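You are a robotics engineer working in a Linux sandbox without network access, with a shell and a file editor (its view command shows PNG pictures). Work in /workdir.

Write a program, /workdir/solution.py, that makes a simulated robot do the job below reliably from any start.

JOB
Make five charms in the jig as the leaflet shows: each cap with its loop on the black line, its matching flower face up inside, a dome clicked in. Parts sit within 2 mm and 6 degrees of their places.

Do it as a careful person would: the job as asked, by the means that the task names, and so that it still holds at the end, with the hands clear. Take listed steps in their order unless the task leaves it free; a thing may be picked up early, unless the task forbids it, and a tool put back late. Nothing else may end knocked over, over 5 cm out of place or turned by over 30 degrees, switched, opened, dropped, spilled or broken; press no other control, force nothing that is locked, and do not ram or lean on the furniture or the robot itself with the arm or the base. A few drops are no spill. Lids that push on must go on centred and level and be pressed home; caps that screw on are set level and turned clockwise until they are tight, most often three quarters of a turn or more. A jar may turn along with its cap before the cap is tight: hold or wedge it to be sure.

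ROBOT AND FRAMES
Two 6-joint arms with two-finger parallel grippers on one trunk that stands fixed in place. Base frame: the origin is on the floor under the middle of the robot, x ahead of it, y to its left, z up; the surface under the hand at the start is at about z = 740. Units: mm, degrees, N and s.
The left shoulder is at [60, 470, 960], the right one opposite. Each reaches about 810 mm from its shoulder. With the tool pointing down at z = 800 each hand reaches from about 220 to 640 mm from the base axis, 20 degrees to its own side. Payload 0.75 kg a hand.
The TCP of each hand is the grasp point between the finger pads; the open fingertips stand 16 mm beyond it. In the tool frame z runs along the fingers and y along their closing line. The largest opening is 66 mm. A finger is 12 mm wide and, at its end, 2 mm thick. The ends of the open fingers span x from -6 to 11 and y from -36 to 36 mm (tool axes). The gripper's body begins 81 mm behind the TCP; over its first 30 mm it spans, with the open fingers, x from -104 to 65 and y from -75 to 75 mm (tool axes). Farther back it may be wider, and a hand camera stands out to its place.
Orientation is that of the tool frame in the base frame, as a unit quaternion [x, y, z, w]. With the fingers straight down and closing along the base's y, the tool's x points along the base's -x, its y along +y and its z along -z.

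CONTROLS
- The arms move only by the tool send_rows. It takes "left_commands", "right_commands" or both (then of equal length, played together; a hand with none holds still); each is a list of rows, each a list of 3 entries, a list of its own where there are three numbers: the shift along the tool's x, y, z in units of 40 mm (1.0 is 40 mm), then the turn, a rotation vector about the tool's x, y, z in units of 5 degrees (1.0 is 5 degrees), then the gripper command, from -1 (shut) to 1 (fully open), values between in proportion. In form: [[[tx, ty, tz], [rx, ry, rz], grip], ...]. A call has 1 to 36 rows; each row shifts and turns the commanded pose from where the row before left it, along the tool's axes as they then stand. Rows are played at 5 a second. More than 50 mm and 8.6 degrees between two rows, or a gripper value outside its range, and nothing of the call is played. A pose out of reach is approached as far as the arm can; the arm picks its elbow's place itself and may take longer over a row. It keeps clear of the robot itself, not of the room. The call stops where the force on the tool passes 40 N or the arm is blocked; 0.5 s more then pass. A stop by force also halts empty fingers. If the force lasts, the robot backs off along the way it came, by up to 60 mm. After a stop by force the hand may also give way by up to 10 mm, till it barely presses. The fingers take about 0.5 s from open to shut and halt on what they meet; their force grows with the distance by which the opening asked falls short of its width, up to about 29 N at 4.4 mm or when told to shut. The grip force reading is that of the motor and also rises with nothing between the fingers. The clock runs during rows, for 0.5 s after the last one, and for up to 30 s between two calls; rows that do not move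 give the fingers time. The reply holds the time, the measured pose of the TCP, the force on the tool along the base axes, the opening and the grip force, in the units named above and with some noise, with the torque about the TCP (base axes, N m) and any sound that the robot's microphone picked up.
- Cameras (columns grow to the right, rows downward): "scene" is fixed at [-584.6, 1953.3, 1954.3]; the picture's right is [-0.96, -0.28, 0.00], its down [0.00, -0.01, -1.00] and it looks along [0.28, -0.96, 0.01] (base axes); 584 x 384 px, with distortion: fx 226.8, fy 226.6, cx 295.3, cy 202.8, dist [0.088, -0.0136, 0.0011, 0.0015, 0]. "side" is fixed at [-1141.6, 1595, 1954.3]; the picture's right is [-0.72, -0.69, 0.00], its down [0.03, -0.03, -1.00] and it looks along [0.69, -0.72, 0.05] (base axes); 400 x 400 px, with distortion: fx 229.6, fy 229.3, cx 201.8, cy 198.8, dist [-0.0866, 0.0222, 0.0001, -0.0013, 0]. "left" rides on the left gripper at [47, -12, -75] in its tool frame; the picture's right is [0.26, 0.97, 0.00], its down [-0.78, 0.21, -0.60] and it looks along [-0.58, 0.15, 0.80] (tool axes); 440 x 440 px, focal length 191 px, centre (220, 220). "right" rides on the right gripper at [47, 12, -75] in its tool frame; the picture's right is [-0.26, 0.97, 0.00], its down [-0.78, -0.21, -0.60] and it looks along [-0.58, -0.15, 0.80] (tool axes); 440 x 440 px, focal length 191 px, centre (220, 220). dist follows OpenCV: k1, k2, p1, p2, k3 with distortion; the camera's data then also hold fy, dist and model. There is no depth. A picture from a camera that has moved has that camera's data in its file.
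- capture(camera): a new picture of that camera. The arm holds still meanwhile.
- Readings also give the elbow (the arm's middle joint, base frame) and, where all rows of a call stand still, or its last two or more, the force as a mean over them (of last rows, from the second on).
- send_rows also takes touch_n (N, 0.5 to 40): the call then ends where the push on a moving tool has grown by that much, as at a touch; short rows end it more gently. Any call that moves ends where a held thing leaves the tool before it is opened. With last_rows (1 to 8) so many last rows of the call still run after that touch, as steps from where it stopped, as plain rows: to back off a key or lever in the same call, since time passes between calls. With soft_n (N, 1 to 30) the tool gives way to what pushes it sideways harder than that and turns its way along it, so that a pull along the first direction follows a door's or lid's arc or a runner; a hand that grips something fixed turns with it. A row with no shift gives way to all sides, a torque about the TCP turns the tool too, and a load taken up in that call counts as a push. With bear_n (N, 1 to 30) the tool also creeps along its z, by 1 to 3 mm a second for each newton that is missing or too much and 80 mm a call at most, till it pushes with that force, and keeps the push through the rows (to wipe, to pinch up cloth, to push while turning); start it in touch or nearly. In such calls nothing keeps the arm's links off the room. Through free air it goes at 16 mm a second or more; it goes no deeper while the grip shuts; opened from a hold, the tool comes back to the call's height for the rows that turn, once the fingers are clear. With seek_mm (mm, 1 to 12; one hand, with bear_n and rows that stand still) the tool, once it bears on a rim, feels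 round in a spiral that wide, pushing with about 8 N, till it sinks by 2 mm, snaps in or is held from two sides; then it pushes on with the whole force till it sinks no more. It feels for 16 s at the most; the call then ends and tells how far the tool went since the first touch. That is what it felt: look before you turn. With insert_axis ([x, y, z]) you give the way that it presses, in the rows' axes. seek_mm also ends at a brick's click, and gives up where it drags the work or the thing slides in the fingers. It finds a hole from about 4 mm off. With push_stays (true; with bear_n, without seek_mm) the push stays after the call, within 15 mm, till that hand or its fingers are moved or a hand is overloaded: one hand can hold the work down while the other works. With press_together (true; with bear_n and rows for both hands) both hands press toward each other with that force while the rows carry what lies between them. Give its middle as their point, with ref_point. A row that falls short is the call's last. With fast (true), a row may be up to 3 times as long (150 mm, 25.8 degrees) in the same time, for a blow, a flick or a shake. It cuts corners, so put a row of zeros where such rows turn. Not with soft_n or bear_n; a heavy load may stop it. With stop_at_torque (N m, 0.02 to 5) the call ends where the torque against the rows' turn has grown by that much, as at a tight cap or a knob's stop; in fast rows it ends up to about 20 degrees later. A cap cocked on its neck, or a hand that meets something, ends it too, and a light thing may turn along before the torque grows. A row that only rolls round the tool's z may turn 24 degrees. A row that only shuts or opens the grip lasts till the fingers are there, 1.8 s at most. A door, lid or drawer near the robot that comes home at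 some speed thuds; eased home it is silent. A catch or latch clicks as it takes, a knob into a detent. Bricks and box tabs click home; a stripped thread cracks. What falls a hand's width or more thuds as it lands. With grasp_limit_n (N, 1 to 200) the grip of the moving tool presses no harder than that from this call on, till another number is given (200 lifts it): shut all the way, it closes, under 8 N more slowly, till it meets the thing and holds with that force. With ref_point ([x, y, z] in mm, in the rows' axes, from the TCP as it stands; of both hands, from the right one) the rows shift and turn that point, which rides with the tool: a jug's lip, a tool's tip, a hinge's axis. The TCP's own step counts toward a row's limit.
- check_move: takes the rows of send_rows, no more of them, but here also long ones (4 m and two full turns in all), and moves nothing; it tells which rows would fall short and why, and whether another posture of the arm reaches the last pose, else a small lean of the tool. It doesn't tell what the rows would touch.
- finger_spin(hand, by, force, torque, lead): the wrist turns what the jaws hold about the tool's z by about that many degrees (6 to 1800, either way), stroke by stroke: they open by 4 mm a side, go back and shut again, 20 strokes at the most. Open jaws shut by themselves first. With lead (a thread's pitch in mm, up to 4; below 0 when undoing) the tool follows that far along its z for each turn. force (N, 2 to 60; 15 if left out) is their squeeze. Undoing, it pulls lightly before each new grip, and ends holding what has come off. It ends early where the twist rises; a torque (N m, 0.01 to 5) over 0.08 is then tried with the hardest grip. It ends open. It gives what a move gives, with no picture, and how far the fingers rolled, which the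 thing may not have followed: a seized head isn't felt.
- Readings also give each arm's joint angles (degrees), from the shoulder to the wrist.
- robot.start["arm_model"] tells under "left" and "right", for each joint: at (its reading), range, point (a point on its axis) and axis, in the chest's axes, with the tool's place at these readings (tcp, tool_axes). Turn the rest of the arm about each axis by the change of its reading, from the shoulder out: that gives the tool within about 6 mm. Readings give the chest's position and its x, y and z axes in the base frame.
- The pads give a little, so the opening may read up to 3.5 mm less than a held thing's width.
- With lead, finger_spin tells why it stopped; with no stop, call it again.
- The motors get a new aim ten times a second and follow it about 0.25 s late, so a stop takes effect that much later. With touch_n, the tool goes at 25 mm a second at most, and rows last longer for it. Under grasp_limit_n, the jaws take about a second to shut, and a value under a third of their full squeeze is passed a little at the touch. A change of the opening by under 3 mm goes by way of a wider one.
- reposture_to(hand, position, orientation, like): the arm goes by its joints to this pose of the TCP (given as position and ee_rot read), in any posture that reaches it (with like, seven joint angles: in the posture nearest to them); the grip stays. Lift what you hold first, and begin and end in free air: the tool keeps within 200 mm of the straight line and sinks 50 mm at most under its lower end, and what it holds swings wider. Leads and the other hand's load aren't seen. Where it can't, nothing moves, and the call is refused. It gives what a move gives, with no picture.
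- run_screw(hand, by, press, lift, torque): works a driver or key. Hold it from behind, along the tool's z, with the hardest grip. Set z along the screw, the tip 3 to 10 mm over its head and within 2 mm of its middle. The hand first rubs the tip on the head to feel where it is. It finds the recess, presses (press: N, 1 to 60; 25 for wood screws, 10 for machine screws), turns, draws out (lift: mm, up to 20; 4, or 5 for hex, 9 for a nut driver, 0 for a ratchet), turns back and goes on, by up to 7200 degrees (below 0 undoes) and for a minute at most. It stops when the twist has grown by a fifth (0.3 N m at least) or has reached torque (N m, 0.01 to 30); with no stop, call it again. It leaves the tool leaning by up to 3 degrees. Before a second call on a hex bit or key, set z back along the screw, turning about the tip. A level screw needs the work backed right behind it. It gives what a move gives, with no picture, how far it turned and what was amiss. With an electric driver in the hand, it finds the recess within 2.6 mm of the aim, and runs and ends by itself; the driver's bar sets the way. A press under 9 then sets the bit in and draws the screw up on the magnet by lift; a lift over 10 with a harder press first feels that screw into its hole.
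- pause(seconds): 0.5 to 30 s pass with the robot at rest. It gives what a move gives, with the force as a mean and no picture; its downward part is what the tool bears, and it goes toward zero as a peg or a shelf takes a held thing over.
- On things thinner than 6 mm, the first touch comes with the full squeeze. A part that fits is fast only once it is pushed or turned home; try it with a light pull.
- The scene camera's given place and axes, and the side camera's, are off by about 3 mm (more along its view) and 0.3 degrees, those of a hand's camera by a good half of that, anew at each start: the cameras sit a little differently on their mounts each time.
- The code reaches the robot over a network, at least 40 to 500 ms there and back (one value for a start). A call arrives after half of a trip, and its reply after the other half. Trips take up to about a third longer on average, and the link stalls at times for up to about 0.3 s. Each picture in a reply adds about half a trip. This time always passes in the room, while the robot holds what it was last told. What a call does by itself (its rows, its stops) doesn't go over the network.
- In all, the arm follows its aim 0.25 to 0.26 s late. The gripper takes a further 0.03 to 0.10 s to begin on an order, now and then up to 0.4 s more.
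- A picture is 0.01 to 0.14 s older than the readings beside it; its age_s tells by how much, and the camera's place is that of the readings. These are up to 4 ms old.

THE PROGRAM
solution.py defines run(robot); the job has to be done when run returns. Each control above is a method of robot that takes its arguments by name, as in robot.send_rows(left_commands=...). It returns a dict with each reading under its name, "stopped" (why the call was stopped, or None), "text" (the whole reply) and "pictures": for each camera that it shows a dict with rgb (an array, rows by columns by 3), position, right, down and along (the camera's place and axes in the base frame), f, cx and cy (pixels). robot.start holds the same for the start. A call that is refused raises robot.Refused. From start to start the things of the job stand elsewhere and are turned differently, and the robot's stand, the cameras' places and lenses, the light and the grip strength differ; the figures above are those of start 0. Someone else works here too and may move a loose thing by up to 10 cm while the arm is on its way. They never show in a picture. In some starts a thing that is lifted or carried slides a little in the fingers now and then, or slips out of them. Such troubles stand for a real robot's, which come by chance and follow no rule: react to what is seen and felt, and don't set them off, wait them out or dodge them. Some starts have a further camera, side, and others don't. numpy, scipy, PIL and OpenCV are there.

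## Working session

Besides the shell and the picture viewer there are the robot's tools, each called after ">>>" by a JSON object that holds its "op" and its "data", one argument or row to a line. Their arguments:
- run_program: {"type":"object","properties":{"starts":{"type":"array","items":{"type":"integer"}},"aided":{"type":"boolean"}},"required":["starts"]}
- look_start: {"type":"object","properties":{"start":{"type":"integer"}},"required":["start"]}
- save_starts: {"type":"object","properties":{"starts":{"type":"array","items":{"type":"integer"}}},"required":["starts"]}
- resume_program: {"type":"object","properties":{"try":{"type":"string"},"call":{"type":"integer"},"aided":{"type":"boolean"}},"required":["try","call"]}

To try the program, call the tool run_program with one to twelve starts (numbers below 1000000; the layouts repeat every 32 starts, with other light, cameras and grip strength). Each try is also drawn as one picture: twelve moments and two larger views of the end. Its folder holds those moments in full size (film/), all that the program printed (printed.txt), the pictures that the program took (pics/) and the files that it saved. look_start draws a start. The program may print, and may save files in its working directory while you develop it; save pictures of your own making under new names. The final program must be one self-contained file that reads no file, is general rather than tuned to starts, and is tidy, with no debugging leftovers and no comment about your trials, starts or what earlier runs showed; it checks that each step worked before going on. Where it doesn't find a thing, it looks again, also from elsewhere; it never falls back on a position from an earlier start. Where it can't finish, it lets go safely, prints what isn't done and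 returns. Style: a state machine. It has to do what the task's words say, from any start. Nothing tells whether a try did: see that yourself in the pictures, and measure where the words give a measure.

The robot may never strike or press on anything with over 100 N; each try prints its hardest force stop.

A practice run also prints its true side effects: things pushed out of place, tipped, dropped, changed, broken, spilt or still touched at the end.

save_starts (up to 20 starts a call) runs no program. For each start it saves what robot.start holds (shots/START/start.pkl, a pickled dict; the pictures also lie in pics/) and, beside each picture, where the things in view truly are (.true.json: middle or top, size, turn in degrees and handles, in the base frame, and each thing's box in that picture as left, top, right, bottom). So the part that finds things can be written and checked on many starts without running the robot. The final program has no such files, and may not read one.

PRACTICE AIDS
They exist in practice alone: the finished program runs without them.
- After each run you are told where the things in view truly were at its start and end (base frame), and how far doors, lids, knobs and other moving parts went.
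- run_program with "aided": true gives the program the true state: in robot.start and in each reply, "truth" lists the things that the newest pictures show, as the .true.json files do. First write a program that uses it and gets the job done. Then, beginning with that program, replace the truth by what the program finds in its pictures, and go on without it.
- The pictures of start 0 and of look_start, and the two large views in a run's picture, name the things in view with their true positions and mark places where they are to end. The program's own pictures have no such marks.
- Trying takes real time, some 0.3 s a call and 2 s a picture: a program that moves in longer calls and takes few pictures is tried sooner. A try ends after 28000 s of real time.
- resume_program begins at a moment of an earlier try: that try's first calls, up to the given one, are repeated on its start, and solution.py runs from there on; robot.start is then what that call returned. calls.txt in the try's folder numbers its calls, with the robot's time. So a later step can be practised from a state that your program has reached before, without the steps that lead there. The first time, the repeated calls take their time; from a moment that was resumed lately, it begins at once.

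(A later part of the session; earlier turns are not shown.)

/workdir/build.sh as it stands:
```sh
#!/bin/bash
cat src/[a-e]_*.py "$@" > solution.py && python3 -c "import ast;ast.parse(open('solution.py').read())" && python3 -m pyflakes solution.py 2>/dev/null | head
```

```bash
cd /workdir && cat spy.py && cat sp.py && cat ed.py && cat dev.py && nproc && ls runs
```

```text
# ---- development log
import pickle,time as _time,traceback as _tb
np.set_printoptions(precision=2,suppress=True,linewidth=170)
SPY=[];TAG=[''];JOB=[None];NOW=[0.0]
_read0,_look0,_init0=Arm._read,Arm.look,Job.__init__
def _truth(r):
    t=r.get('truth')
    if not t: return None
    if isinstance(t,dict): t=t.get('things',t)
    try: return [(x['name'],x['centre'],x['yaw'],x.get('tilt')) for x in t if any(k in x['name'] for k in ('cap','disc','dome','jig'))]
    except Exception: return t
LAST=[None]
def _read1(a,r):
    _read0(a,r);s=a.side;NOW[0]=r['time']
    if hasattr(a,'aim'): SPY.append(dict(what='rows',tag=TAG[0],side=s,t=r['time'],real=_time.time(),aim=a.aim.copy(),q=a.q,lag={k:v.copy() for k,v in a.lag.items()},tool=a.tool,f=np.array(r[s+'_ft_force']),tq=np.array(r[s+'_ft_torque']),w=a.opening,gf=r[s+'_grasp_force'],grip=a.grip,stopped=r['stopped'],truth=_truth(r),text='\n'.join(l for l in r['text'].splitlines() if not l.startswith(('left_','right_','time','chest','head pan','right joints','left joints')))))
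def _look1(a):
    v=_look0(a);j=JOB[0];p=j.part
    SPY.append(dict(what='look',tag=TAG[0],side=a.side,t=NOW[0],real=_time.time(),q=a.q,tool=v.tool,w=a.opening,rgb=cv2.imencode('.png',(v.rgb/a.gains).round().clip(0,255).astype('u1'))[1],gains=a.gains,mount=v.mount,jig=j.jig,cal=a.calibration.state.copy(),pocket=j.pocket,kind=j.kind.name,held=j.held,part=None if p is None else p.pose,footing=None if p is None else p.footing,cap=j.charm.cap,truth=LAST[0],flower=j.charm.flower,filled=[k for k,c in enumerate(j.charms) if c.cap is not None]));return v
class _Robot:
    def __init__(s,r): s.r=r
    def __getattr__(s,k): return getattr(s.r,k)
    def capture(s,**k):
        x=s.r.capture(**k);LAST[0]=_truth(x);NOW[0]=x.get('time',NOW[0]);return x
def _init1(j,robot): JOB[0]=j;_init0(j,_Robot(robot))
Arm._read,Arm.look,Job.__init__=_read1,_look1,_init1
def note(*a): SPY.append(dict(what='note',tag=TAG[0],t=NOW[0],text=' '.join(str(x) for x in a)))
_print=print
def print(*a): note('PRINT',*a);_print(f'[{NOW[0]:.0f}]',*a)
def _wrap(name):
    f=getattr(Job,name)
    def g(j):
        TAG[0]=name;note('>',name,COLOURS[j.pocket],j.kind.name);r=f(j)
        if name=='approach' and r is State.GRASP: T=j.part.pose@j.grip;note('  ',j.arm.side,'at',j.part.place.round(0),'foot',j.part.footing,'tilt',round(tilt_of(j.part.pose)),'lean',round(np.degrees(np.arcsin(-T[2,0]))),'reach',round(norm(wrist_of(j.arm.side,T))),'q',joints_at(j.arm.side,T).round(0))
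        if name=='carry' and r is State.PLACE: T=j.release_pose(j.turn);note('   reach',round(norm(wrist_of(j.arm.side,T))),'q',joints_at(j.arm.side,T).round(0))
        return r
    setattr(Job,name,g)
for _n in 'wake calibrate choose search approach grasp carry place set_down inspect press recover finish'.split(): _wrap(_n)
_held0=Job.see_held
def _held1(j,v):
    b=j.held;_held0(j,v);note('   held',difference(b,j.held),j.arm.opening)
Job.see_held=_held1
_settle0=Arm.settle
def _settle1(a,goal,tol,point=TIP,*x,**k):
    n=len(SPY);e0=carry(a.tool,point)-carry(goal,point);r=_settle0(a,goal,tol,point,*x,**k);note('   settle',r,len(SPY)-n,e0,carry(a.tool,point)-carry(goal,point));return r
Arm.settle=_settle1
_seated0=seated_cap
def seated_cap(v,cap):
    r=_seated0(v,cap);note('   seated',None if r is None else difference(JOB[0].jig@pocket_pose(cap.colour),r));return r
_run0=run
def run(robot):
    t0=_time.time();c0=_time.process_time()
    try: _run0(robot)
    except Exception: print(_tb.format_exc()[-1200:])
    finally:
        pickle.dump(SPY,open('spy.pkl','wb'));open('notes.txt','w').write('\n'.join(f"{l['t']:6.1f} {l['text']}" for l in SPY if l['what']=='note'))
        _print('sim',NOW[0],'real',round(_time.time()-t0),'cpu',round(_time.process_time()-c0),'calls',sum(l['what']=='rows' for l in SPY),'looks',sum(l['what']=='look' for l in SPY))
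from dev import *
def load(run):
    return pickle.load(open(glob.glob(f'/workdir/runs/{run}/spy.pkl')[0],'rb'))
def view_of(l):
    rgb=cv2.imdecode(l['rgb'],1)
    return View(dict(rgb=rgb,f=l.get('f',191.0),cx=220,cy=220),l['tool'],l['mount'],l['w'],l['gains'])
def looks(L,t0=0,t1=1e9,tag=None): return [l for l in L if l['what']=='look' and t0<=l['t']<=t1 and (tag is None or l['tag']==tag)]
def rows(L,t0=0,t1=1e9,tag=None): return [l for l in L if l['what']=='rows' and t0<=l['t']<=t1 and (tag is None or l['tag']==tag)]
def sub(path,a,b,n=1):
    s=open(path).read();assert s.count(a)>=1,(path,a);open(path,'w').write(s.replace(a,b) if n==0 else s.replace(a,b,n))
def between(path,a,b):
    s=open(path).read();i=s.index(a);return s[i:s.index(b,i)] if b else s[i:]
def span(path,a,b,new): sub(path,between(path,a,b),new)
G,V,C,A,P,T=('src/'+n+'.py' for n in 'a_geom b_view c_parts d_arm d_plan e_task'.split())
import pickle,glob,json,sys,time
for _f in sorted(glob.glob('/workdir/src/[a-e]_*.py')): exec(compile(open(_f).read(),_f,'exec'))
np.set_printoptions(precision=2,suppress=True,linewidth=170)
def show(view,pts=(),scale=2,box=None,mask=False,gamma=1):
    img=np.clip(view.rgb,0,255).copy()
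    if gamma!=1: img=255*(img/255)**gamma
    if mask: img[view.free==0]=img[view.free==0]*.6+np.array([60,0,60])
    im=cv2.resize(img.astype('u1')[...,::-1],None,fx=scale,fy=scale,interpolation=cv2.INTER_CUBIC).copy()
    for uv,col in pts:
        for u,v in np.clip(uv,-999,999): cv2.circle(im,(int((u+.5)*scale*16),int((v+.5)*scale*16)),12,col,-1,cv2.LINE_AA,4)
    if box is not None:
        w=round((box[2]-box[0])*scale);h=round((box[3]-box[1])*scale)
        im=cv2.warpAffine(im,np.float32([[1,0,-int(box[0]*scale)],[0,1,-int(box[1]*scale)]]),(w,h))
    return im
def label(im,t): cv2.putText(im,str(t),(2,12),0,.4,(0,255,255),1);return im
def grid(ims,cols):
    ims=ims+[0*ims[0]]*(-len(ims)%cols)
    return np.vstack([np.hstack(ims[i:i+cols]) for i in range(0,len(ims),cols)])
def campose(p):
    u,_,v=np.linalg.svd(np.array([p['right'],p['down'],p['along']]).T);return pose(u@v,p['position'])
2
003_start1
004_start1
005_start1
006_start1
007_start1
009_start33
010_start34
010_start37
010_start54
011_start38
012_start38
013_start38
014_start38
015_start1
015_start34
015_start38
016_start0
016_start11
016_start12
016_start15
016_start18
016_start21
016_start24
016_start29
016_start3
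016_start5
016_start7
016_start8
017_start12
018_start12
018_start38
```

View /workdir/start0/pics/000_left.png

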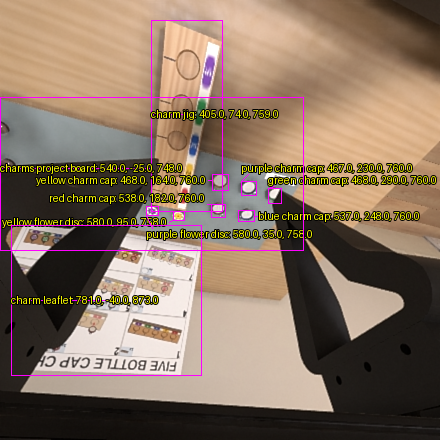

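```bash
cd /workdir && ./build.sh spy.py; python3 -c "import solution" && echo ok
```

```text
ok
```

>>> {"op": "run_program", "data": {
  "starts": [0,3,5,7,8,11,12,15,18,21,24,29],
  "aided": true
}}

```text
start 0: the program ran to its end; ended at 2244 s after 1179 calls; force stops 0; side effects: none; picture: runs/019_start0/film.png
truly, at the start (base frame, mm): charm jig middle [405.0, 74.0, 759.0], turned 180.0 degrees; red charm cap middle [538.0, 182.0, 760.0], turned -55.0 degrees; yellow charm cap middle [468.0, 164.0, 760.0], turned -110.0 degrees; yellow flower disc middle [580.0, 95.0, 758.0], turned 160.0 degrees; blue charm cap middle [537.0, 248.0, 760.0], turned -140.0 degrees; blue flower disc middle [580.0, -145.0, 758.0], turned -130.0 degrees; green charm cap middle [468.0, 290.0, 760.0], turned -75.0 degrees; purple charm cap middle [467.0, 230.0, 760.0], turned -30.0 degrees; purple flower disc middle [580.0, 35.0, 758.0], turned 10.0 degrees; glass dome middle [465.0, -215.0, 761.0], turned 90.0 degrees; glass dome middle [465.0, -277.0, 761.0], turned 90.0 degrees; charms project board middle [540.0, -25.0, 748.0], turned -90.0 degrees; teal t-shirt middle [560.0, -528.0, 776.0], its own corners (two of the hem, then the upper outer ends) [[555.0, -449.0, 745.0], [563.0, -521.0, 745.0], [461.0, -577.0, 745.0], [636.0, -473.0, 745.0]], the middle of its top edge [536.0, -612.0, 749.0], 20% lying open; shirt basket middle [550.0, -524.0, 765.0], turned -180.0 degrees; charm leaflet middle [781.0, -40.0, 873.0], turned -91.0 degrees
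truly, at the end (base frame, mm): charm jig middle [405.0, 74.0, 759.0], turned 180.0 degrees; red charm cap middle [508.0, 68.0, 775.0], turned -179.0 degrees; red flower disc middle [509.0, 71.0, 775.0], turned 78.0 degrees; yellow charm cap middle [457.0, 69.0, 772.0], turned 180.0 degrees; yellow flower disc middle [455.0, 72.0, 774.0], turned 169.0 degrees; blue charm cap middle [404.0, 69.0, 769.0], turned 179.0 degrees; blue flower disc middle [403.0, 71.0, 771.0], turned -90.0 degrees; green charm cap middle [352.0, 70.0, 766.0], turned 177.0 degrees; green flower disc middle [353.0, 72.0, 766.0], turned -16.0 degrees; purple charm cap middle [300.0, 70.0, 763.0], turned -179.0 degrees; purple flower disc middle [301.0, 73.0, 762.0], turned 111.0 degrees; glass dome middle [508.0, 71.0, 780.0], turned 139.0 degrees; glass dome middle [300.0, 73.0, 768.0], turned 120.0 degrees; glass dome middle [465.0, -339.0, 761.0], turned 90.0 degrees; glass dome middle [352.0, 73.0, 771.0], turned 119.0 degrees; teal t-shirt middle [560.0, -528.0, 776.0], its own corners (two of the hem, then the upper outer ends) [[555.0, -449.0, 745.0], [563.0, -521.0, 745.0], [461.0, -577.0, 745.0], [636.0, -473.0, 745.0]], the middle of its top edge [536.0, -612.0, 749.0], 20% lying open
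[432] yellow cap: its loop is 5 degrees off the line
[435] yellow cap, approach: it isn't where it was seen
[526] yellow cap, search: it isn't to be seen
[602] yellow cap, approach: it isn't where it was seen
[693] yellow cap, search: it isn't to be seen
[771] yellow cap, approach: it isn't where it was seen
[863] yellow cap, approach: it isn't where it was seen
[956] yellow cap, search: it isn't to be seen
[1028] yellow cap, search: it isn't to be seen
[1070] blue cap: its loop is 4 degrees off the line
[1078] blue cap, approach: it isn't where it was seen
[1169] blue cap, search: it isn't to be seen
[1242] blue cap, search: it isn't to be seen
[1314] blue cap, search: it isn't to be seen
[1386] blue cap, search: it isn't to be seen
[1458] blue cap, search: it isn't to be seen
[1530] blue cap, search: it isn't to be seen
[1602] blue cap, search: it isn't to be seen
[1810] green cap: its loop is -4 degrees off the line
[1812] green cap, approach: it isn't where it was seen
[1825] green cap, approach: it isn't where it was seen
[1918] green cap, approach: it isn't where it was seen
[2011] green cap, approach: it isn't where it was seen
[2028] green cap, approach: it isn't where it was seen
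[2045] green cap, approach: it isn't where it was seen
[2138] green cap, approach: it isn't where it was seen
[2231] green cap, approach: it isn't where it was seen
[2244] Not done: the cap of the yellow charm.
[2244] Not done: the cap of the blue charm.
[2244] Not done: the cap of the green charm.
[2244] Not done: the flower of the yellow charm.
[2244] Not done: the flower of the blue charm.
[2244] Not done: the dome of the yellow charm.
[2244] Not done: the dome of the blue charm.
sim 2243.8 real 3533 cpu 150 calls 809 looks 370

start 3: the program ran to its end; ended at 1216 s after 711 calls; force stops 0; side effects: none; picture: runs/019_start3/film.png
truly, at the start (base frame, mm): charm jig middle [404.0, -129.0, 759.0], turned 50.0 degrees; red charm cap middle [538.0, 82.0, 760.0], turned -55.0 degrees; yellow charm cap middle [468.0, 64.0, 760.0], turned -110.0 degrees; yellow flower disc middle [580.0, -5.0, 758.0], turned 160.0 degrees; blue charm cap middle [537.0, 147.0, 760.0], turned -140.0 degrees; blue flower disc middle [580.0, -245.0, 758.0], turned -130.0 degrees; purple charm cap middle [467.0, 130.0, 760.0], turned -30.0 degrees; purple flower disc middle [580.0, -65.0, 758.0], turned 10.0 degrees; charms project board middle [540.0, -125.0, 748.0], turned -90.0 degrees; teal t-shirt middle [559.0, -628.0, 776.0], its own corners (two of the hem, then the upper outer ends) [[555.0, -549.0, 745.0], [563.0, -621.0, 745.0], [461.0, -677.0, 745.0], [636.0, -573.0, 745.0]], the middle of its top edge [536.0, -712.0, 749.0], 20% lying open; shirt basket middle [550.0, -625.0, 765.0], turned -180.0 degrees
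truly, at the end (base frame, mm): charm jig middle [403.0, -129.0, 759.0], turned 50.0 degrees; red charm cap middle [332.0, -206.0, 764.0], turned 50.0 degrees; green charm cap middle [431.0, -86.0, 771.0], turned 47.0 degrees; green flower disc middle [434.0, -88.0, 770.0], turned -68.0 degrees; purple charm cap middle [464.0, -45.0, 773.0], turned 44.0 degrees; purple flower disc middle [467.0, -47.0, 773.0], turned 44.0 degrees; glass dome middle [334.0, -208.0, 769.0], turned 91.0 degrees; glass dome middle [467.0, -48.0, 778.0], turned 152.0 degrees; glass dome middle [434.0, -88.0, 776.0], turned 90.0 degrees; charms project board middle [540.0, -125.0, 748.0], turned -90.0 degrees; teal t-shirt middle [559.0, -628.0, 776.0], its own corners (two of the hem, then the upper outer ends) [[555.0, -549.0, 745.0], [563.0, -621.0, 745.0], [461.0, -677.0, 745.0], [636.0, -573.0, 745.0]], the middle of its top edge [536.0, -712.0, 749.0], 20% lying open; shirt basket middle [550.0, -625.0, 765.0], turned -180.0 degrees
[263] yellow cap, approach: it isn't where it was seen
[895] purple cap: its loop is -5 degrees off the line
[913] purple cap, grasp: the fingers don't get round it
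[920] purple cap, approach: it isn't where it was seen
[959] purple cap, approach: it isn't where it was seen
[998] purple cap, approach: it isn't where it was seen
[1038] purple cap, approach: it isn't where it was seen
[1108] purple cap, search: it isn't to be seen
[1130] purple cap, approach: it isn't where it was seen
[1194] purple cap, approach: it isn't where it was seen
[1216] Not done: the cap of the purple charm.
sim 1216.2 real 1918 cpu 56 calls 513 looks 198

start 5: the program ran to its end; ended at 1163 s after 704 calls; force stops 0; side effects: none; picture: runs/019_start5/film.png
truly, at the start (base frame, mm): charm jig middle [424.0, -73.0, 758.0], turned -41.0 degrees; red charm cap middle [588.0, 132.0, 760.0], turned -55.0 degrees; red flower disc middle [630.0, -135.0, 758.0], turned 90.0 degrees; yellow charm cap middle [518.0, 114.0, 760.0], turned -110.0 degrees; yellow flower disc middle [630.0, 45.0, 758.0], turned 160.0 degrees; blue charm cap middle [587.0, 197.0, 760.0], turned -140.0 degrees; blue flower disc middle [630.0, -195.0, 758.0], turned -130.0 degrees; green charm cap middle [518.0, 240.0, 760.0], turned -75.0 degrees; green flower disc middle [630.0, -75.0, 758.0], turned -60.0 degrees; purple charm cap middle [517.0, 180.0, 760.0], turned -30.0 degrees; purple flower disc middle [630.0, -15.0, 758.0], turned 10.0 degrees; charms project board middle [590.0, -75.0, 748.0], turned -90.0 degrees
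truly, at the end (base frame, mm): charm jig middle [424.0, -74.0, 758.0], turned -41.0 degrees; red charm cap middle [348.0, -2.0, 764.0], turned -40.0 degrees; red flower disc middle [346.0, -4.0, 763.0], turned 43.0 degrees; yellow charm cap middle [387.0, -36.0, 766.0], turned -41.0 degrees; yellow flower disc middle [385.0, -39.0, 765.0], turned 100.0 degrees; blue charm cap middle [427.0, -70.0, 768.0], turned -45.0 degrees; green charm cap middle [467.0, -104.0, 770.0], turned -41.0 degrees; green flower disc middle [464.0, -106.0, 769.0], turned -19.0 degrees; purple charm cap middle [506.0, -137.0, 772.0], turned -41.0 degrees; purple flower disc middle [630.0, -15.0, 758.0], turned 10.0 degrees; glass dome middle [345.0, -5.0, 768.0], turned 88.0 degrees; teal t-shirt middle [609.0, -578.0, 776.0], its own corners (two of the hem, then the upper outer ends) [[605.0, -499.0, 745.0], [613.0, -571.0, 745.0], [511.0, -627.0, 745.0], [686.0, -523.0, 745.0]], the middle of its top edge [586.0, -662.0, 749.0], 20% lying open; shirt basket middle [600.0, -575.0, 765.0], turned -180.0 degrees; charms project board middle [590.0, -75.0, 748.0], turned -90.0 degrees
[510] yellow flower, search: it isn't to be seen
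[579] yellow flower, search: it isn't to be seen
[648] yellow flower, search: it isn't to be seen
[717] yellow flower, search: it isn't to be seen
[786] yellow flower, search: it isn't to be seen
[855] yellow flower, search: it isn't to be seen
[962] green flower, carry: the right arm was stopped in row 14 (right hand): the held thing left the tool; the commanded pose is now the measured one
[979] green flower, grasp: the fingers don't get round it
[1014] purple flower, approach: it lies out of reach
[1017] purple flower, approach: it lies out of reach
[1019] purple flower, approach: it lies out of reach
[1022] purple flower, approach: it lies out of reach
[1024] purple flower, approach: it lies out of reach
[1027] purple flower, approach: it lies out of reach
[1029] purple flower, approach: it lies out of reach
[1032] purple flower, approach: it lies out of reach
[1034] purple flower, approach: it lies out of reach
[1163] Not done: the flower of the purple charm.
[1163] Not done: the dome of the purple charm.
sim 1162.8 real 1867 cpu 62 calls 515 looks 189

start 7: the program ran to its end; ended at 1607 s after 944 calls; force stops 0; side effects: none; picture: runs/019_start7/film.png
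truly, at the start (base frame, mm): charm jig middle [446.0, 35.0, 759.0], turned -175.0 degrees; red charm cap middle [588.0, 182.0, 760.0], turned -55.0 degrees; yellow charm cap middle [518.0, 164.0, 760.0], turned -110.0 degrees; yellow flower disc middle [630.0, 95.0, 758.0], turned 160.0 degrees; blue charm cap middle [587.0, 247.0, 760.0], turned -140.0 degrees; blue flower disc middle [630.0, -145.0, 758.0], turned -130.0 degrees; green charm cap middle [518.0, 290.0, 760.0], turned -75.0 degrees; green flower disc middle [630.0, -25.0, 758.0], turned -60.0 degrees; purple charm cap middle [517.0, 230.0, 760.0], turned -30.0 degrees; purple flower disc middle [630.0, 35.0, 758.0], turned 10.0 degrees; charms project board middle [590.0, -25.0, 748.0], turned -90.0 degrees
truly, at the end (base frame, mm): charm jig middle [446.0, 35.0, 759.0], turned -175.0 degrees; red charm cap middle [548.0, 38.0, 774.0], turned -178.0 degrees; yellow charm cap middle [497.0, 34.0, 771.0], turned -176.0 degrees; blue charm cap middle [445.0, 30.0, 769.0], turned -176.0 degrees; blue flower disc middle [443.0, 32.0, 770.0], turned -106.0 degrees; green charm cap middle [394.0, 26.0, 766.0], turned -176.0 degrees; green flower disc middle [393.0, 29.0, 765.0], turned 5.0 degrees; purple charm cap middle [342.0, 20.0, 763.0], turned -173.0 degrees; purple flower disc middle [342.0, 24.0, 762.0], turned -84.0 degrees; glass dome middle [341.0, 24.0, 768.0], turned 115.0 degrees; glass dome middle [393.0, 29.0, 770.0], turned 125.0 degrees; teal t-shirt middle [609.0, -528.0, 776.0], its own corners (two of the hem, then the upper outer ends) [[605.0, -449.0, 745.0], [613.0, -521.0, 745.0], [511.0, -577.0, 745.0], [686.0, -473.0, 745.0]], the middle of its top edge [586.0, -612.0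, 749.0], 20% lying open; shirt basket middle [600.0, -525.0, 765.0], turned -180.0 degrees
[115] red cap: its loop is 16 degrees off the line
[212] red dome, approach: it isn't where it was seen
[328] blue cap: its loop is 4 degrees off the line
[356] blue cap: its loop is 4 degrees off the line
[535] blue cap: its loop is 5 degrees off the line
[543] blue cap, approach: it isn't where it was seen
[629] blue cap, search: it isn't to be seen
[698] blue cap, search: it isn't to be seen
[767] blue cap, search: it isn't to be seen
[835] blue cap, search: it isn't to be seen
[905] blue cap, search: it isn't to be seen
[987] purple cap: its loop is -6 degrees off the line
[1024] purple cap: its loop is 4 degrees off the line
[1205] purple cap: its loop is -4 degrees off the line
[1217] purple cap, approach: it isn't where it was seen
[1308] purple cap, search: it isn't to be seen
[1362] purple cap, approach: it isn't where it was seen
[1451] purple cap, search: it isn't to be seen
[1520] purple cap, search: it isn't to be seen
[1588] purple cap, search: it isn't to be seen
[1607] Not done: the cap of the blue charm.
[1607] Not done: the cap of the purple charm.
[1607] Not done: the flower of the blue charm.
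[1607] Not done: the dome of the blue charm.
sim 1606.8 real 2787 cpu 91 calls 673 looks 271

start 8: the program ran to its end; ended at 1947 s after 1010 calls; force stops 0; side effects: none; picture: runs/019_start8/film.png
truly, at the start (base frame, mm): charm jig middle [403.0, -10.0, 759.0], turned 41.0 degrees; red charm cap middle [538.0, 182.0, 760.0], turned -55.0 degrees; yellow charm cap middle [468.0, 164.0, 760.0], turned -110.0 degrees; yellow flower disc middle [580.0, 95.0, 758.0], turned 160.0 degrees; blue charm cap middle [537.0, 247.0, 760.0], turned -140.0 degrees; blue flower disc middle [580.0, -145.0, 758.0], turned -130.0 degrees; purple charm cap middle [467.0, 230.0, 760.0], turned -30.0 degrees; purple flower disc middle [580.0, 35.0, 758.0], turned 10.0 degrees; charms project board middle [540.0, -25.0, 748.0], turned -90.0 degrees; teal t-shirt middle [559.0, -528.0, 776.0], its own corners (two of the hem, then the upper outer ends) [[555.0, -449.0, 745.0], [563.0, -521.0, 745.0], [461.0, -577.0, 745.0], [636.0, -473.0, 745.0]], the middle of its top edge [536.0, -612.0, 749.0], 20% lying open; shirt basket middle [550.0, -525.0, 765.0], turned -180.0 degrees
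truly, at the end (base frame, mm): charm jig middle [402.0, -9.0, 759.0], turned 41.0 degrees; red charm cap middle [319.0, -74.0, 764.0], turned 43.0 degrees; red flower disc middle [321.0, -76.0, 763.0], turned -158.0 degrees; yellow charm cap middle [359.0, -40.0, 766.0], turned 34.0 degrees; yellow flower disc middle [360.0, -42.0, 766.0], turned 138.0 degrees; blue charm cap middle [398.0, -6.0, 769.0], turned 41.0 degrees; blue flower disc middle [401.0, -9.0, 768.0], turned -120.0 degrees; green charm cap middle [437.0, 29.0, 771.0], turned 49.0 degrees; purple charm cap middle [477.0, 63.0, 774.0], turned 35.0 degrees; purple flower disc middle [479.0, 61.0, 773.0], turned -33.0 degrees; glass dome middle [321.0, -76.0, 769.0], turned 92.0 degrees; glass dome middle [400.0, -8.0, 773.0], turned 111.0 degrees; glass dome middle [361.0, -42.0, 771.0], turned 91.0 degrees; teal t-shirt middle [559.0, -528.0, 776.0], its own corners (two of the hem, then the upper outer ends) [[555.0, -449.0, 745.0], [563.0, -521.0, 745.0], [461.0, -577.0, 745.0], [636.0, -473.0, 745.0]], the middle of its top edge [536.0, -612.0, 749.0], 20% lying open; shirt basket middle [550.0, -525.0, 765.0], turned -180.0 degrees; charms project board middle [540.0, -25.0, 748.0], turned -90.0 degrees
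[561] yellow cap: its loop is -8 degrees off the line
[568] yellow cap, approach: it isn't where it was seen
[635] yellow cap, approach: it isn't where it was seen
[702] yellow cap, approach: it isn't where it was seen
[778] yellow cap, search: it isn't to be seen
[855] yellow cap, search: it isn't to be seen
[933] yellow cap, search: it isn't to be seen
[1010] yellow cap, search: it isn't to be seen
[1079] yellow cap, approach: it isn't where it was seen
[1188] green cap: its loop is 9 degrees off the line
[1194] green cap, approach: it isn't where it was seen
[1204] green cap, approach: it isn't where it was seen
[1219] green cap, approach: it isn't where it was seen
[1230] green cap, approach: it isn't where it was seen
[1242] green cap, approach: it isn't where it was seen
[1253] green cap, approach: it isn't where it was seen
[1264] green cap, approach: it isn't where it was seen
[1276] green cap, approach: it isn't where it was seen
[1373] purple cap: its loop is -5 degrees off the line
[1376] purple cap, approach: it isn't where it was seen
[1472] purple cap, search: it isn't to be seen
[1549] purple cap, search: it isn't to be seen
[1625] purple cap, search: it isn't to be seen
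[1702] purple cap, search: it isn't to be seen
[1779] purple cap, search: it isn't to be seen
[1856] purple cap, search: it isn't to be seen
[1932] purple cap, search: it isn't to be seen
[1947] Not done: the cap of the yellow charm.
[1947] Not done: the cap of the green charm.
[1947] Not done: the cap of the purple charm.
sim 1947.1 real 2867 cpu 116 calls 696 looks 314

start 11: the program ran to its end; ended at 942 s after 542 calls; force stops 0; side effects: none; picture: runs/019_start11/film.png
truly, at the start (base frame, mm): charm jig middle [483.0, -75.0, 760.0], turned -90.0 degrees; red charm cap middle [538.0, 132.0, 760.0], turned -55.0 degrees; red flower disc middle [580.0, -135.0, 758.0], turned 90.0 degrees; yellow charm cap middle [468.0, 114.0, 760.0], turned -110.0 degrees; yellow flower disc middle [580.0, 45.0, 758.0], turned 160.0 degrees; blue charm cap middle [537.0, 197.0, 760.0], turned -140.0 degrees; blue flower disc middle [580.0, -195.0, 758.0], turned -130.0 degrees; green charm cap middle [468.0, 240.0, 760.0], turned -75.0 degrees; green flower disc middle [580.0, -75.0, 758.0], turned -60.0 degrees; purple charm cap middle [467.0, 180.0, 760.0], turned -30.0 degrees; purple flower disc middle [580.0, -15.0, 758.0], turned 10.0 degrees; glass dome middle [465.0, -265.0, 761.0], turned 90.0 degrees; charms project board middle [540.0, -75.0, 748.0], turned -90.0 degrees
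truly, at the end (base frame, mm): charm jig middle [483.0, -75.0, 760.0], turned -90.0 degrees; red charm cap middle [488.0, 29.0, 770.0], turned -90.0 degrees; red flower disc middle [485.0, 29.0, 769.0], turned 121.0 degrees; yellow charm cap middle [488.0, -23.0, 770.0], turned -89.0 degrees; yellow flower disc middle [485.0, -23.0, 769.0], turned 151.0 degrees; blue charm cap middle [488.0, -76.0, 770.0], turned -89.0 degrees; blue flower disc middle [485.0, -76.0, 769.0], turned -128.0 degrees; green charm cap middle [488.0, -127.0, 770.0], turned -91.0 degrees; green flower disc middle [485.0, -128.0, 769.0], turned -81.0 degrees; purple charm cap middle [488.0, -179.0, 770.0], turned -90.0 degrees; purple flower disc middle [484.0, -179.0, 769.0], turned 99.0 degrees; glass dome middle [484.0, 29.0, 775.0], turned -120.0 degrees; glass dome middle [485.0, -76.0, 775.0], turned 122.0 degrees; glass dome middle [484.0, -179.0, 775.0], turned 90.0 degrees; glass dome middle [484.0, -23.0, 775.0], turned 120.0 degrees; glass dome middle [484.0, -127.0, 775.0], turned 90.0 degrees
[330] blue cap, carry: the right arm was stopped in row 12 (right hand): the held thing left the tool; the commanded pose is now the measured one
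[862] blue cap: its loop is 6 degrees off the line
[867] blue cap, approach: it isn't where it was seen
[877] blue cap, approach: it isn't where it was seen
[887] blue cap, approach: it isn't where it was seen
[897] blue cap, approach: it isn't where it was seen
[908] blue cap, approach: it isn't where it was seen
[918] blue cap, approach: it isn't where it was seen
[929] blue cap, approach: it isn't where it was seen
[942] Not done: the cap of the blue charm.
sim 941.7 real 1657 cpu 34 calls 402 looks 140

start 12: the program ran to its end; ended at 1940 s after 989 calls; force stops 0; side effects: none; picture: runs/019_start12/film.png
truly, at the start (base frame, mm): charm jig middle [415.0, -80.0, 757.0], turned 152.0 degrees; red charm cap middle [588.0, 182.0, 760.0], turned -55.0 degrees; red flower disc middle [630.0, -85.0, 758.0], turned 90.0 degrees; yellow charm cap middle [518.0, 164.0, 760.0], turned -110.0 degrees; yellow flower disc middle [630.0, 95.0, 758.0], turned 160.0 degrees; blue charm cap middle [587.0, 247.0, 760.0], turned -140.0 degrees; blue flower disc middle [630.0, -145.0, 758.0], turned -130.0 degrees; green charm cap middle [518.0, 290.0, 760.0], turned -75.0 degrees; green flower disc middle [630.0, -25.0, 758.0], turned -60.0 degrees; purple charm cap middle [517.0, 230.0, 760.0], turned -30.0 degrees; purple flower disc middle [630.0, 35.0, 758.0], turned 10.0 degrees; charms project board middle [590.0, -25.0, 748.0], turned -90.0 degrees
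truly, at the end (base frame, mm): charm jig middle [415.0, -80.0, 757.0], turned 152.0 degrees; red charm cap middle [504.0, -133.0, 772.0], turned 150.0 degrees; red flower disc middle [506.0, -130.0, 771.0], turned 29.0 degrees; yellow charm cap middle [458.0, -109.0, 769.0], turned 152.0 degrees; yellow flower disc middle [460.0, -106.0, 769.0], turned 154.0 degrees; blue charm cap middle [412.0, -85.0, 767.0], turned 152.0 degrees; blue flower disc middle [413.0, -83.0, 767.0], turned -148.0 degrees; green charm cap middle [367.0, -61.0, 765.0], turned 153.0 degrees; green flower disc middle [630.0, -25.0, 758.0], turned -60.0 degrees; purple charm cap middle [320.0, -36.0, 763.0], turned 152.0 degrees; purple flower disc middle [630.0, 35.0, 758.0], turned 10.0 degrees; glass dome middle [460.0, -106.0, 774.0], turned 93.0 degrees; teal t-shirt middle [609.0, -528.0, 776.0], its own corners (two of the hem, then the upper outer ends) [[605.0, -449.0, 745.0], [613.0, -521.0, 745.0], [511.0, -577.0, 745.0], [686.0, -473.0, 745.0]], the middle of its top edge [586.0, -612.0, 749.0], 20% lying open; shirt basket middle [600.0, -525.0, 765.0], turned -180.0 degrees
[578] green flower, search: it isn't to be seen
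[652] green flower, search: it isn't to be seen
[724] green flower, search: it isn't to be seen
[799] green flower, search: it isn't to be seen
[872] green flower, search: it isn't to be seen
[946] green flower, search: it isn't to be seen
[1019] green flower, search: it isn't to be seen
[1092] green flower, search: it isn't to be seen
[1166] green flower, search: it isn't to be seen
[1239] purple flower, search: it isn't to be seen
[1313] purple flower, search: it isn't to be seen
[1386] purple flower, search: it isn't to be seen
[1460] purple flower, search: it isn't to be seen
[1534] purple flower, search: it isn't to be seen
[1607] purple flower, search: it isn't to be seen
[1680] purple flower, search: it isn't to be seen
[1752] purple flower, search: it isn't to be seen
[1825] purple flower, search: it isn't to be seen
[1940] Not done: the flower of the green charm.
[1940] Not done: the flower of the purple charm.
[1940] Not done: the dome of the green charm.
[1940] Not done: the dome of the purple charm.
sim 1940.3 real 2782 cpu 120 calls 682 looks 307

start 15: the program ran to its end; ended at 2168 s after 1051 calls; force stops 0; side effects: none; picture: runs/019_start15/film.png
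truly, at the start (base frame, mm): charm jig middle [422.0, -86.0, 758.0], turned 31.0 degrees; red charm cap middle [588.0, 132.0, 760.0], turned -55.0 degrees; red flower disc middle [630.0, -135.0, 758.0], turned 90.0 degrees; yellow charm cap middle [518.0, 114.0, 760.0], turned -110.0 degrees; yellow flower disc middle [630.0, 45.0, 758.0], turned 160.0 degrees; blue charm cap middle [587.0, 198.0, 760.0], turned -140.0 degrees; blue flower disc middle [630.0, -195.0, 758.0], turned -130.0 degrees; green charm cap middle [518.0, 240.0, 760.0], turned -75.0 degrees; purple charm cap middle [517.0, 180.0, 760.0], turned -30.0 degrees; purple flower disc middle [630.0, -15.0, 758.0], turned 10.0 degrees; charms project board middle [590.0, -75.0, 748.0], turned -90.0 degrees
truly, at the end (base frame, mm): charm jig middle [355.0, -150.0, 756.0], turned 28.0 degrees; red charm cap middle [260.0, -195.0, 762.0], turned 29.0 degrees; red flower disc middle [261.0, -198.0, 762.0], turned 8.0 degrees; yellow charm cap middle [306.0, -170.0, 764.0], turned 28.0 degrees; yellow flower disc middle [630.0, 45.0, 758.0], turned 160.0 degrees; green charm cap middle [397.0, -122.0, 767.0], turned 29.0 degrees; purple charm cap middle [444.0, -98.0, 769.0], turned 28.0 degrees; purple flower disc middle [630.0, -15.0, 758.0], turned 10.0 degrees; glass dome middle [261.0, -198.0, 767.0], turned 88.0 degrees; charms project board middle [590.0, -75.0, 748.0], turned -90.0 degrees; teal t-shirt middle [610.0, -578.0, 776.0], its own corners (two of the hem, then the upper outer ends) [[605.0, -499.0, 745.0], [613.0, -571.0, 745.0], [511.0, -627.0, 745.0], [686.0, -523.0, 745.0]], the middle of its top edge [586.0, -662.0, 749.0], 20% lying open; shirt basket middle [600.0, -574.0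, 765.0], turned -180.0 degrees
[664] yellow flower, search: it isn't to be seen
[741] yellow flower, search: it isn't to be seen
[819] yellow flower, search: it isn't to be seen
[896] yellow flower, search: it isn't to be seen
[974] yellow flower, search: it isn't to be seen
[1052] yellow flower, search: it isn't to be seen
[1129] yellow flower, search: it isn't to be seen
[1206] yellow flower, search: it isn't to be seen
[1283] yellow flower, search: it isn't to be seen
[1436] purple flower, search: it isn't to be seen
[1514] purple flower, search: it isn't to be seen
[1592] purple flower, search: it isn't to be seen
[1670] purple flower, search: it isn't to be seen
[1746] purple flower, search: it isn't to be seen
[1824] purple flower, search: it isn't to be seen
[1901] purple flower, search: it isn't to be seen
[1978] purple flower, search: it isn't to be seen
[2055] purple flower, search: it isn't to be seen
[2168] Not done: the flower of the yellow charm.
[2168] Not done: the flower of the purple charm.
[2168] Not done: the dome of the yellow charm.
[2168] Not done: the dome of the purple charm.
sim 2167.9 real 3098 cpu 119 calls 731 looks 320

start 18: the program ran to its end; ended at 2035 s after 1054 calls; force stops 0; side effects: none; picture: runs/019_start18/film.png
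truly, at the start (base frame, mm): charm jig middle [418.0, -179.0, 756.0], turned -78.0 degrees; red charm cap middle [588.0, 182.0, 760.0], turned -55.0 degrees; yellow charm cap middle [518.0, 164.0, 760.0], turned -110.0 degrees; yellow flower disc middle [630.0, 95.0, 758.0], turned 160.0 degrees; blue charm cap middle [587.0, 247.0, 760.0], turned -140.0 degrees; green flower disc middle [630.0, -25.0, 758.0], turned -60.0 degrees; purple charm cap middle [517.0, 230.0, 760.0], turned -30.0 degrees; purple flower disc middle [630.0, 35.0, 758.0], turned 10.0 degrees; charms project board middle [590.0, -25.0, 748.0], turned -90.0 degrees; teal t-shirt middle [609.0, -528.0, 776.0], its own corners (two of the hem, then the upper outer ends) [[605.0, -449.0, 745.0], [613.0, -521.0, 745.0], [511.0, -577.0, 745.0], [686.0, -473.0, 745.0]], the middle of its top edge [586.0, -612.0, 749.0], 20% lying open; shirt basket middle [600.0, -525.0, 765.0], turned -180.0 degrees
truly, at the end (base frame, mm): charm jig middle [418.0, -179.0, 756.0], turned -78.0 degrees; red charm cap middle [400.0, -77.0, 764.0], turned -79.0 degrees; red flower disc middle [396.0, -78.0, 764.0], turned -149.0 degrees; yellow charm cap middle [411.0, -127.0, 765.0], turned -77.0 degrees; yellow flower disc middle [408.0, -128.0, 765.0], turned 132.0 degrees; blue charm cap middle [422.0, -178.0, 766.0], turned -78.0 degrees; blue flower disc middle [418.0, -179.0, 765.0], turned -7.0 degrees; green charm cap middle [433.0, -229.0, 767.0], turned -77.0 degrees; green flower disc middle [630.0, -25.0, 758.0], turned -60.0 degrees; purple charm cap middle [444.0, -280.0, 768.0], turned -78.0 degrees; purple flower disc middle [630.0, 35.0, 758.0], turned 10.0 degrees; glass dome middle [396.0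, -77.0, 769.0], turned 90.0 degrees; glass dome middle [515.0, -339.0, 761.0], turned 90.0 degrees; glass dome middle [418.0, -179.0, 771.0], turned 92.0 degrees; teal t-shirt middle [609.0, -528.0, 776.0], its own corners (two of the hem, then the upper outer ends) [[605.0, -449.0, 745.0], [613.0, -521.0, 745.0], [511.0, -577.0, 745.0], [686.0, -473.0, 745.0]], the middle of its top edge [586.0, -612.0, 749.0], 20% lying open; shirt basket middle [600.0, -525.0, 765.0], turned -180.0 degrees
[361] blue cap, approach: it isn't where it was seen
[697] green flower, search: it isn't to be seen
[770] green flower, search: it isn't to be seen
[843] green flower, search: it isn't to be seen
[916] green flower, search: it isn't to be seen
[990] green flower, search: it isn't to be seen
[1062] green flower, search: it isn't to be seen
[1134] green flower, search: it isn't to be seen
[1207] green flower, search: it isn't to be seen
[1281] green flower, search: it isn't to be seen
[1354] purple flower, search: it isn't to be seen
[1427] purple flower, search: it isn't to be seen
[1500] purple flower, search: it isn't to be seen
[1574] purple flower, search: it isn't to be seen
[1646] purple flower, search: it isn't to be seen
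[1719] purple flower, search: it isn't to be seen
[1792] purple flower, search: it isn't to be seen
[1865] purple flower, search: it isn't to be seen
[1937] purple flower, search: it isn't to be seen
[2034] Not done: the flower of the green charm.
[2034] Not done: the flower of the purple charm.
[2034] Not done: the dome of the green charm.
[2034] Not done: the dome of the purple charm.
sim 2034.4 real 2876 cpu 119 calls 734 looks 320

start 21: the program ran to its end; ended at 743 s after 497 calls; force stops 0; side effects: none; picture: runs/019_start21/film.png
truly, at the start (base frame, mm): charm jig middle [372.0, -16.0, 757.0], turned -52.0 degrees; red charm cap middle [538.0, 182.0, 760.0], turned -55.0 degrees; red flower disc middle [580.0, -85.0, 758.0], turned 90.0 degrees; yellow charm cap middle [468.0, 164.0, 760.0], turned -110.0 degrees; yellow flower disc middle [580.0, 95.0, 758.0], turned 160.0 degrees; blue charm cap middle [537.0, 247.0, 760.0], turned -140.0 degrees; blue flower disc middle [580.0, -145.0, 758.0], turned -130.0 degrees; green flower disc middle [580.0, -25.0, 758.0], turned -60.0 degrees; purple charm cap middle [467.0, 230.0, 760.0], turned -30.0 degrees; purple flower disc middle [580.0, 35.0, 758.0], turned 10.0 degrees; glass dome middle [465.0, -215.0, 761.0], turned 90.0 degrees; charms project board middle [540.0, -25.0, 748.0], turned -90.0 degrees; teal t-shirt middle [559.0, -528.0, 776.0], its own corners (two of the hem, then the upper outer ends) [[555.0, -449.0, 745.0], [563.0, -521.0, 745.0], [461.0, -577.0, 745.0], [636.0, -473.0, 745.0]], the middle of its top edge [536.0, -612.0, 749.0], 20% lying open; shirt basket middle [550.0, -525.0, 765.0], turned -180.0 degrees
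truly, at the end (base frame, mm): charm jig middle [372.0, -16.0, 757.0], turned -52.0 degrees; yellow charm cap middle [344.0, 28.0, 766.0], turned -56.0 degrees; yellow flower disc middle [580.0, 95.0, 758.0], turned 160.0 degrees; blue charm cap middle [375.0, -13.0, 767.0], turned -53.0 degrees; blue flower disc middle [373.0, -15.0, 767.0], turned -114.0 degrees; green charm cap middle [407.0, -54.0, 769.0], turned -53.0 degrees; green flower disc middle [404.0, -56.0, 769.0], turned 35.0 degrees; purple charm cap middle [439.0, -95.0, 771.0], turned -52.0 degrees; purple flower disc middle [437.0, -98.0, 770.0], turned -11.0 degrees; glass dome middle [404.0, -56.0, 774.0], turned 87.0 degrees; glass dome middle [372.0, -16.0, 772.0], turned 84.0 degrees; glass dome middle [436.0, -97.0, 776.0], turned 88.0 degrees; teal t-shirt middle [559.0, -528.0, 776.0], its own corners (two of the hem, then the upper outer ends) [[555.0, -449.0, 745.0], [563.0, -521.0, 745.0], [461.0, -577.0, 745.0], [636.0, -473.0, 745.0]], the middle of its top edge [536.0, -612.0, 749.0], 20% lying open; shirt basket middle [550.0, -525.0, 765.0], turned -180.0 degrees; charms project board middle [540.0, -25.0, 748.0], turned -90.0 degrees
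[211] yellow cap: its loop is -5 degrees off the line
[217] yellow cap, approach: it isn't where it was seen
[230] yellow cap, approach: it isn't where it was seen
[240] yellow cap, approach: it isn't where it was seen
[251] yellow cap, approach: it isn't where it was seen
[262] yellow cap, approach: it isn't where it was seen
[275] yellow cap, approach: it isn't where it was seen
[293] yellow cap, approach: it isn't where it was seen
[305] yellow cap, approach: it isn't where it was seen
[386] purple cap, set_down: the left arm was stopped in row 17 (left hand): the held thing left the tool; the commanded pose is now the measured one
[647] green cap: its loop is -4 degrees off the line
[649] green cap, approach: it isn't where it was seen
[660] green cap, approach: it isn't where it was seen
[672] green cap, approach: it isn't where it was seen
[683] green cap, approach: it isn't where it was seen
[694] green cap, approach: it isn't where it was seen
[709] green cap, approach: it isn't where it was seen
[722] green cap, approach: it isn't where it was seen
[735] green cap, approach: it isn't where it was seen
[743] Not done: the cap of the yellow charm.
[743] Not done: the cap of the green charm.
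[743] Not done: the flower of the yellow charm.
[743] Not done: the dome of the yellow charm.
sim 743.2 real 1306 cpu 48 calls 351 looks 146

start 24: the program ran to its end; ended at 1307 s after 824 calls; force stops 0; side effects: none; picture: runs/019_start24/film.png
truly, at the start (base frame, mm): charm jig middle [441.0, -68.0, 758.0], turned 155.0 degrees; red flower disc middle [630.0, -135.0, 758.0], turned 90.0 degrees; yellow charm cap middle [518.0, 114.0, 760.0], turned -110.0 degrees; blue flower disc middle [630.0, -195.0, 758.0], turned -130.0 degrees; charms project board middle [590.0, -75.0, 748.0], turned -90.0 degrees
truly, at the end (base frame, mm): charm jig middle [441.0, -68.0, 758.0], turned 155.0 degrees; red charm cap middle [532.0, -118.0, 773.0], turned 152.0 degrees; red flower disc middle [533.0, -115.0, 773.0], turned 118.0 degrees; yellow charm cap middle [485.0, -96.0, 771.0], turned 152.0 degrees; yellow flower disc middle [487.0, -92.0, 770.0], turned 139.0 degrees; glass dome middle [533.0, -115.0, 778.0], turned 104.0 degrees; teal t-shirt middle [609.0, -578.0, 776.0], its own corners (two of the hem, then the upper outer ends) [[605.0, -499.0, 745.0], [613.0, -571.0, 745.0], [511.0, -627.0, 745.0], [686.0, -523.0, 745.0]], the middle of its top edge [586.0, -662.0, 749.0], 20% lying open; shirt basket middle [600.0, -575.0, 765.0], turned -180.0 degrees; charms project board middle [590.0, -75.0, 748.0], turned -90.0 degrees
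[512] yellow flower, search: it isn't to be seen
[579] yellow flower, search: it isn't to be seen
[647] yellow flower, search: it isn't to be seen
[713] yellow flower, search: it isn't to be seen
[919] yellow cap: its loop is -4 degrees off the line
[924] yellow cap, approach: it isn't where it was seen
[964] yellow cap, approach: it isn't where it was seen
[1008] yellow cap, approach: it isn't where it was seen
[1034] yellow cap, approach: it isn't where it was seen
[1052] yellow cap, approach: it isn't where it was seen
[1094] yellow cap, approach: it isn't where it was seen
[1139] yellow cap, approach: it isn't where it was seen
[1165] yellow cap, approach: it isn't where it was seen
[1307] Not done: the cap of the yellow charm.
sim 1306.6 real 2217 cpu 74 calls 588 looks 236

start 29: the program ran to its end; ended at 1108 s after 731 calls; force stops 0; side effects: none; picture: runs/019_start29/film.png
truly, at the start (base frame, mm): charm jig middle [483.0, -25.0, 760.0], turned -90.0 degrees; red charm cap middle [538.0, 182.0, 760.0], turned -55.0 degrees; yellow charm cap middle [468.0, 164.0, 760.0], turned -110.0 degrees; yellow flower disc middle [580.0, 95.0, 758.0], turned 160.0 degrees; blue charm cap middle [537.0, 247.0, 760.0], turned -140.0 degrees; blue flower disc middle [580.0, -145.0, 758.0], turned -130.0 degrees; green flower disc middle [580.0, -25.0, 758.0], turned -60.0 degrees; purple flower disc middle [580.0, 35.0, 758.0], turned 10.0 degrees; glass dome middle [465.0, -215.0, 761.0], turned 90.0 degrees; glass dome middle [465.0, -277.0, 761.0], turned 90.0 degrees; charms project board middle [540.0, -25.0, 748.0], turned -90.0 degrees; teal t-shirt middle [559.0, -528.0, 776.0], its own corners (two of the hem, then the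 upper outer ends) [[555.0, -449.0, 745.0], [563.0, -521.0, 745.0], [461.0, -577.0, 745.0], [636.0, -473.0, 745.0]], the middle of its top edge [536.0, -612.0, 749.0], 20% lying open; shirt basket middle [550.0, -525.0, 765.0], turned -180.0 degrees
truly, at the end (base frame, mm): charm jig middle [483.0, -25.0, 760.0], turned -90.0 degrees; red charm cap middle [488.0, 79.0, 770.0], turned -87.0 degrees; red flower disc middle [485.0, 79.0, 769.0], turned 80.0 degrees; yellow charm cap middle [488.0, 27.0, 770.0], turned -89.0 degrees; yellow flower disc middle [484.0, 27.0, 769.0], turned 149.0 degrees; green charm cap middle [488.0, -77.0, 770.0], turned -91.0 degrees; green flower disc middle [485.0, -77.0, 769.0], turned -80.0 degrees; purple charm cap middle [488.0, -129.0, 770.0], turned -91.0 degrees; purple flower disc middle [485.0, -130.0, 769.0], turned 116.0 degrees; glass dome middle [484.0, 79.0, 775.0], turned 119.0 degrees; glass dome middle [485.0, -129.0, 775.0], turned 91.0 degrees; glass dome middle [484.0, 27.0, 775.0], turned -171.0 degrees; teal t-shirt middle [559.0, -528.0, 776.0], its own corners (two of the hem, then the upper outer ends) [[555.0, -449.0, 745.0], [563.0, -521.0, 745.0], [461.0, -577.0, 745.0], [636.0, -473.0, 745.0]], the middle of its top edge [536.0, -612.0, 749.0], 20% lying open; shirt basket middle [550.0, -525.0, 765.0], turned -180.0 degrees; charms project board middle [540.0, -25.0, 748.0], turned -90.0 degrees
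[202] red dome, grasp: the fingers don't get round it
[377] green cap, grasp: the fingers don't get round it
[446] purple cap, grasp: the fingers don't get round it
[914] purple cap: its loop is 4 degrees off the line
[918] purple cap, approach: it isn't where it was seen
[934] purple cap, approach: it isn't where it was seen
[972] purple cap, approach: it isn't where it was seen
[1010] purple cap, approach: it isn't where it was seen
[1048] purple cap, approach: it isn't where it was seen
[1087] purple cap, approach: it isn't where it was seen
[1102] purple cap, approach: it isn't where it was seen
[1108] Not done: the cap of the purple charm.
sim 1108.4 real 1803 cpu 57 calls 541 looks 190
```

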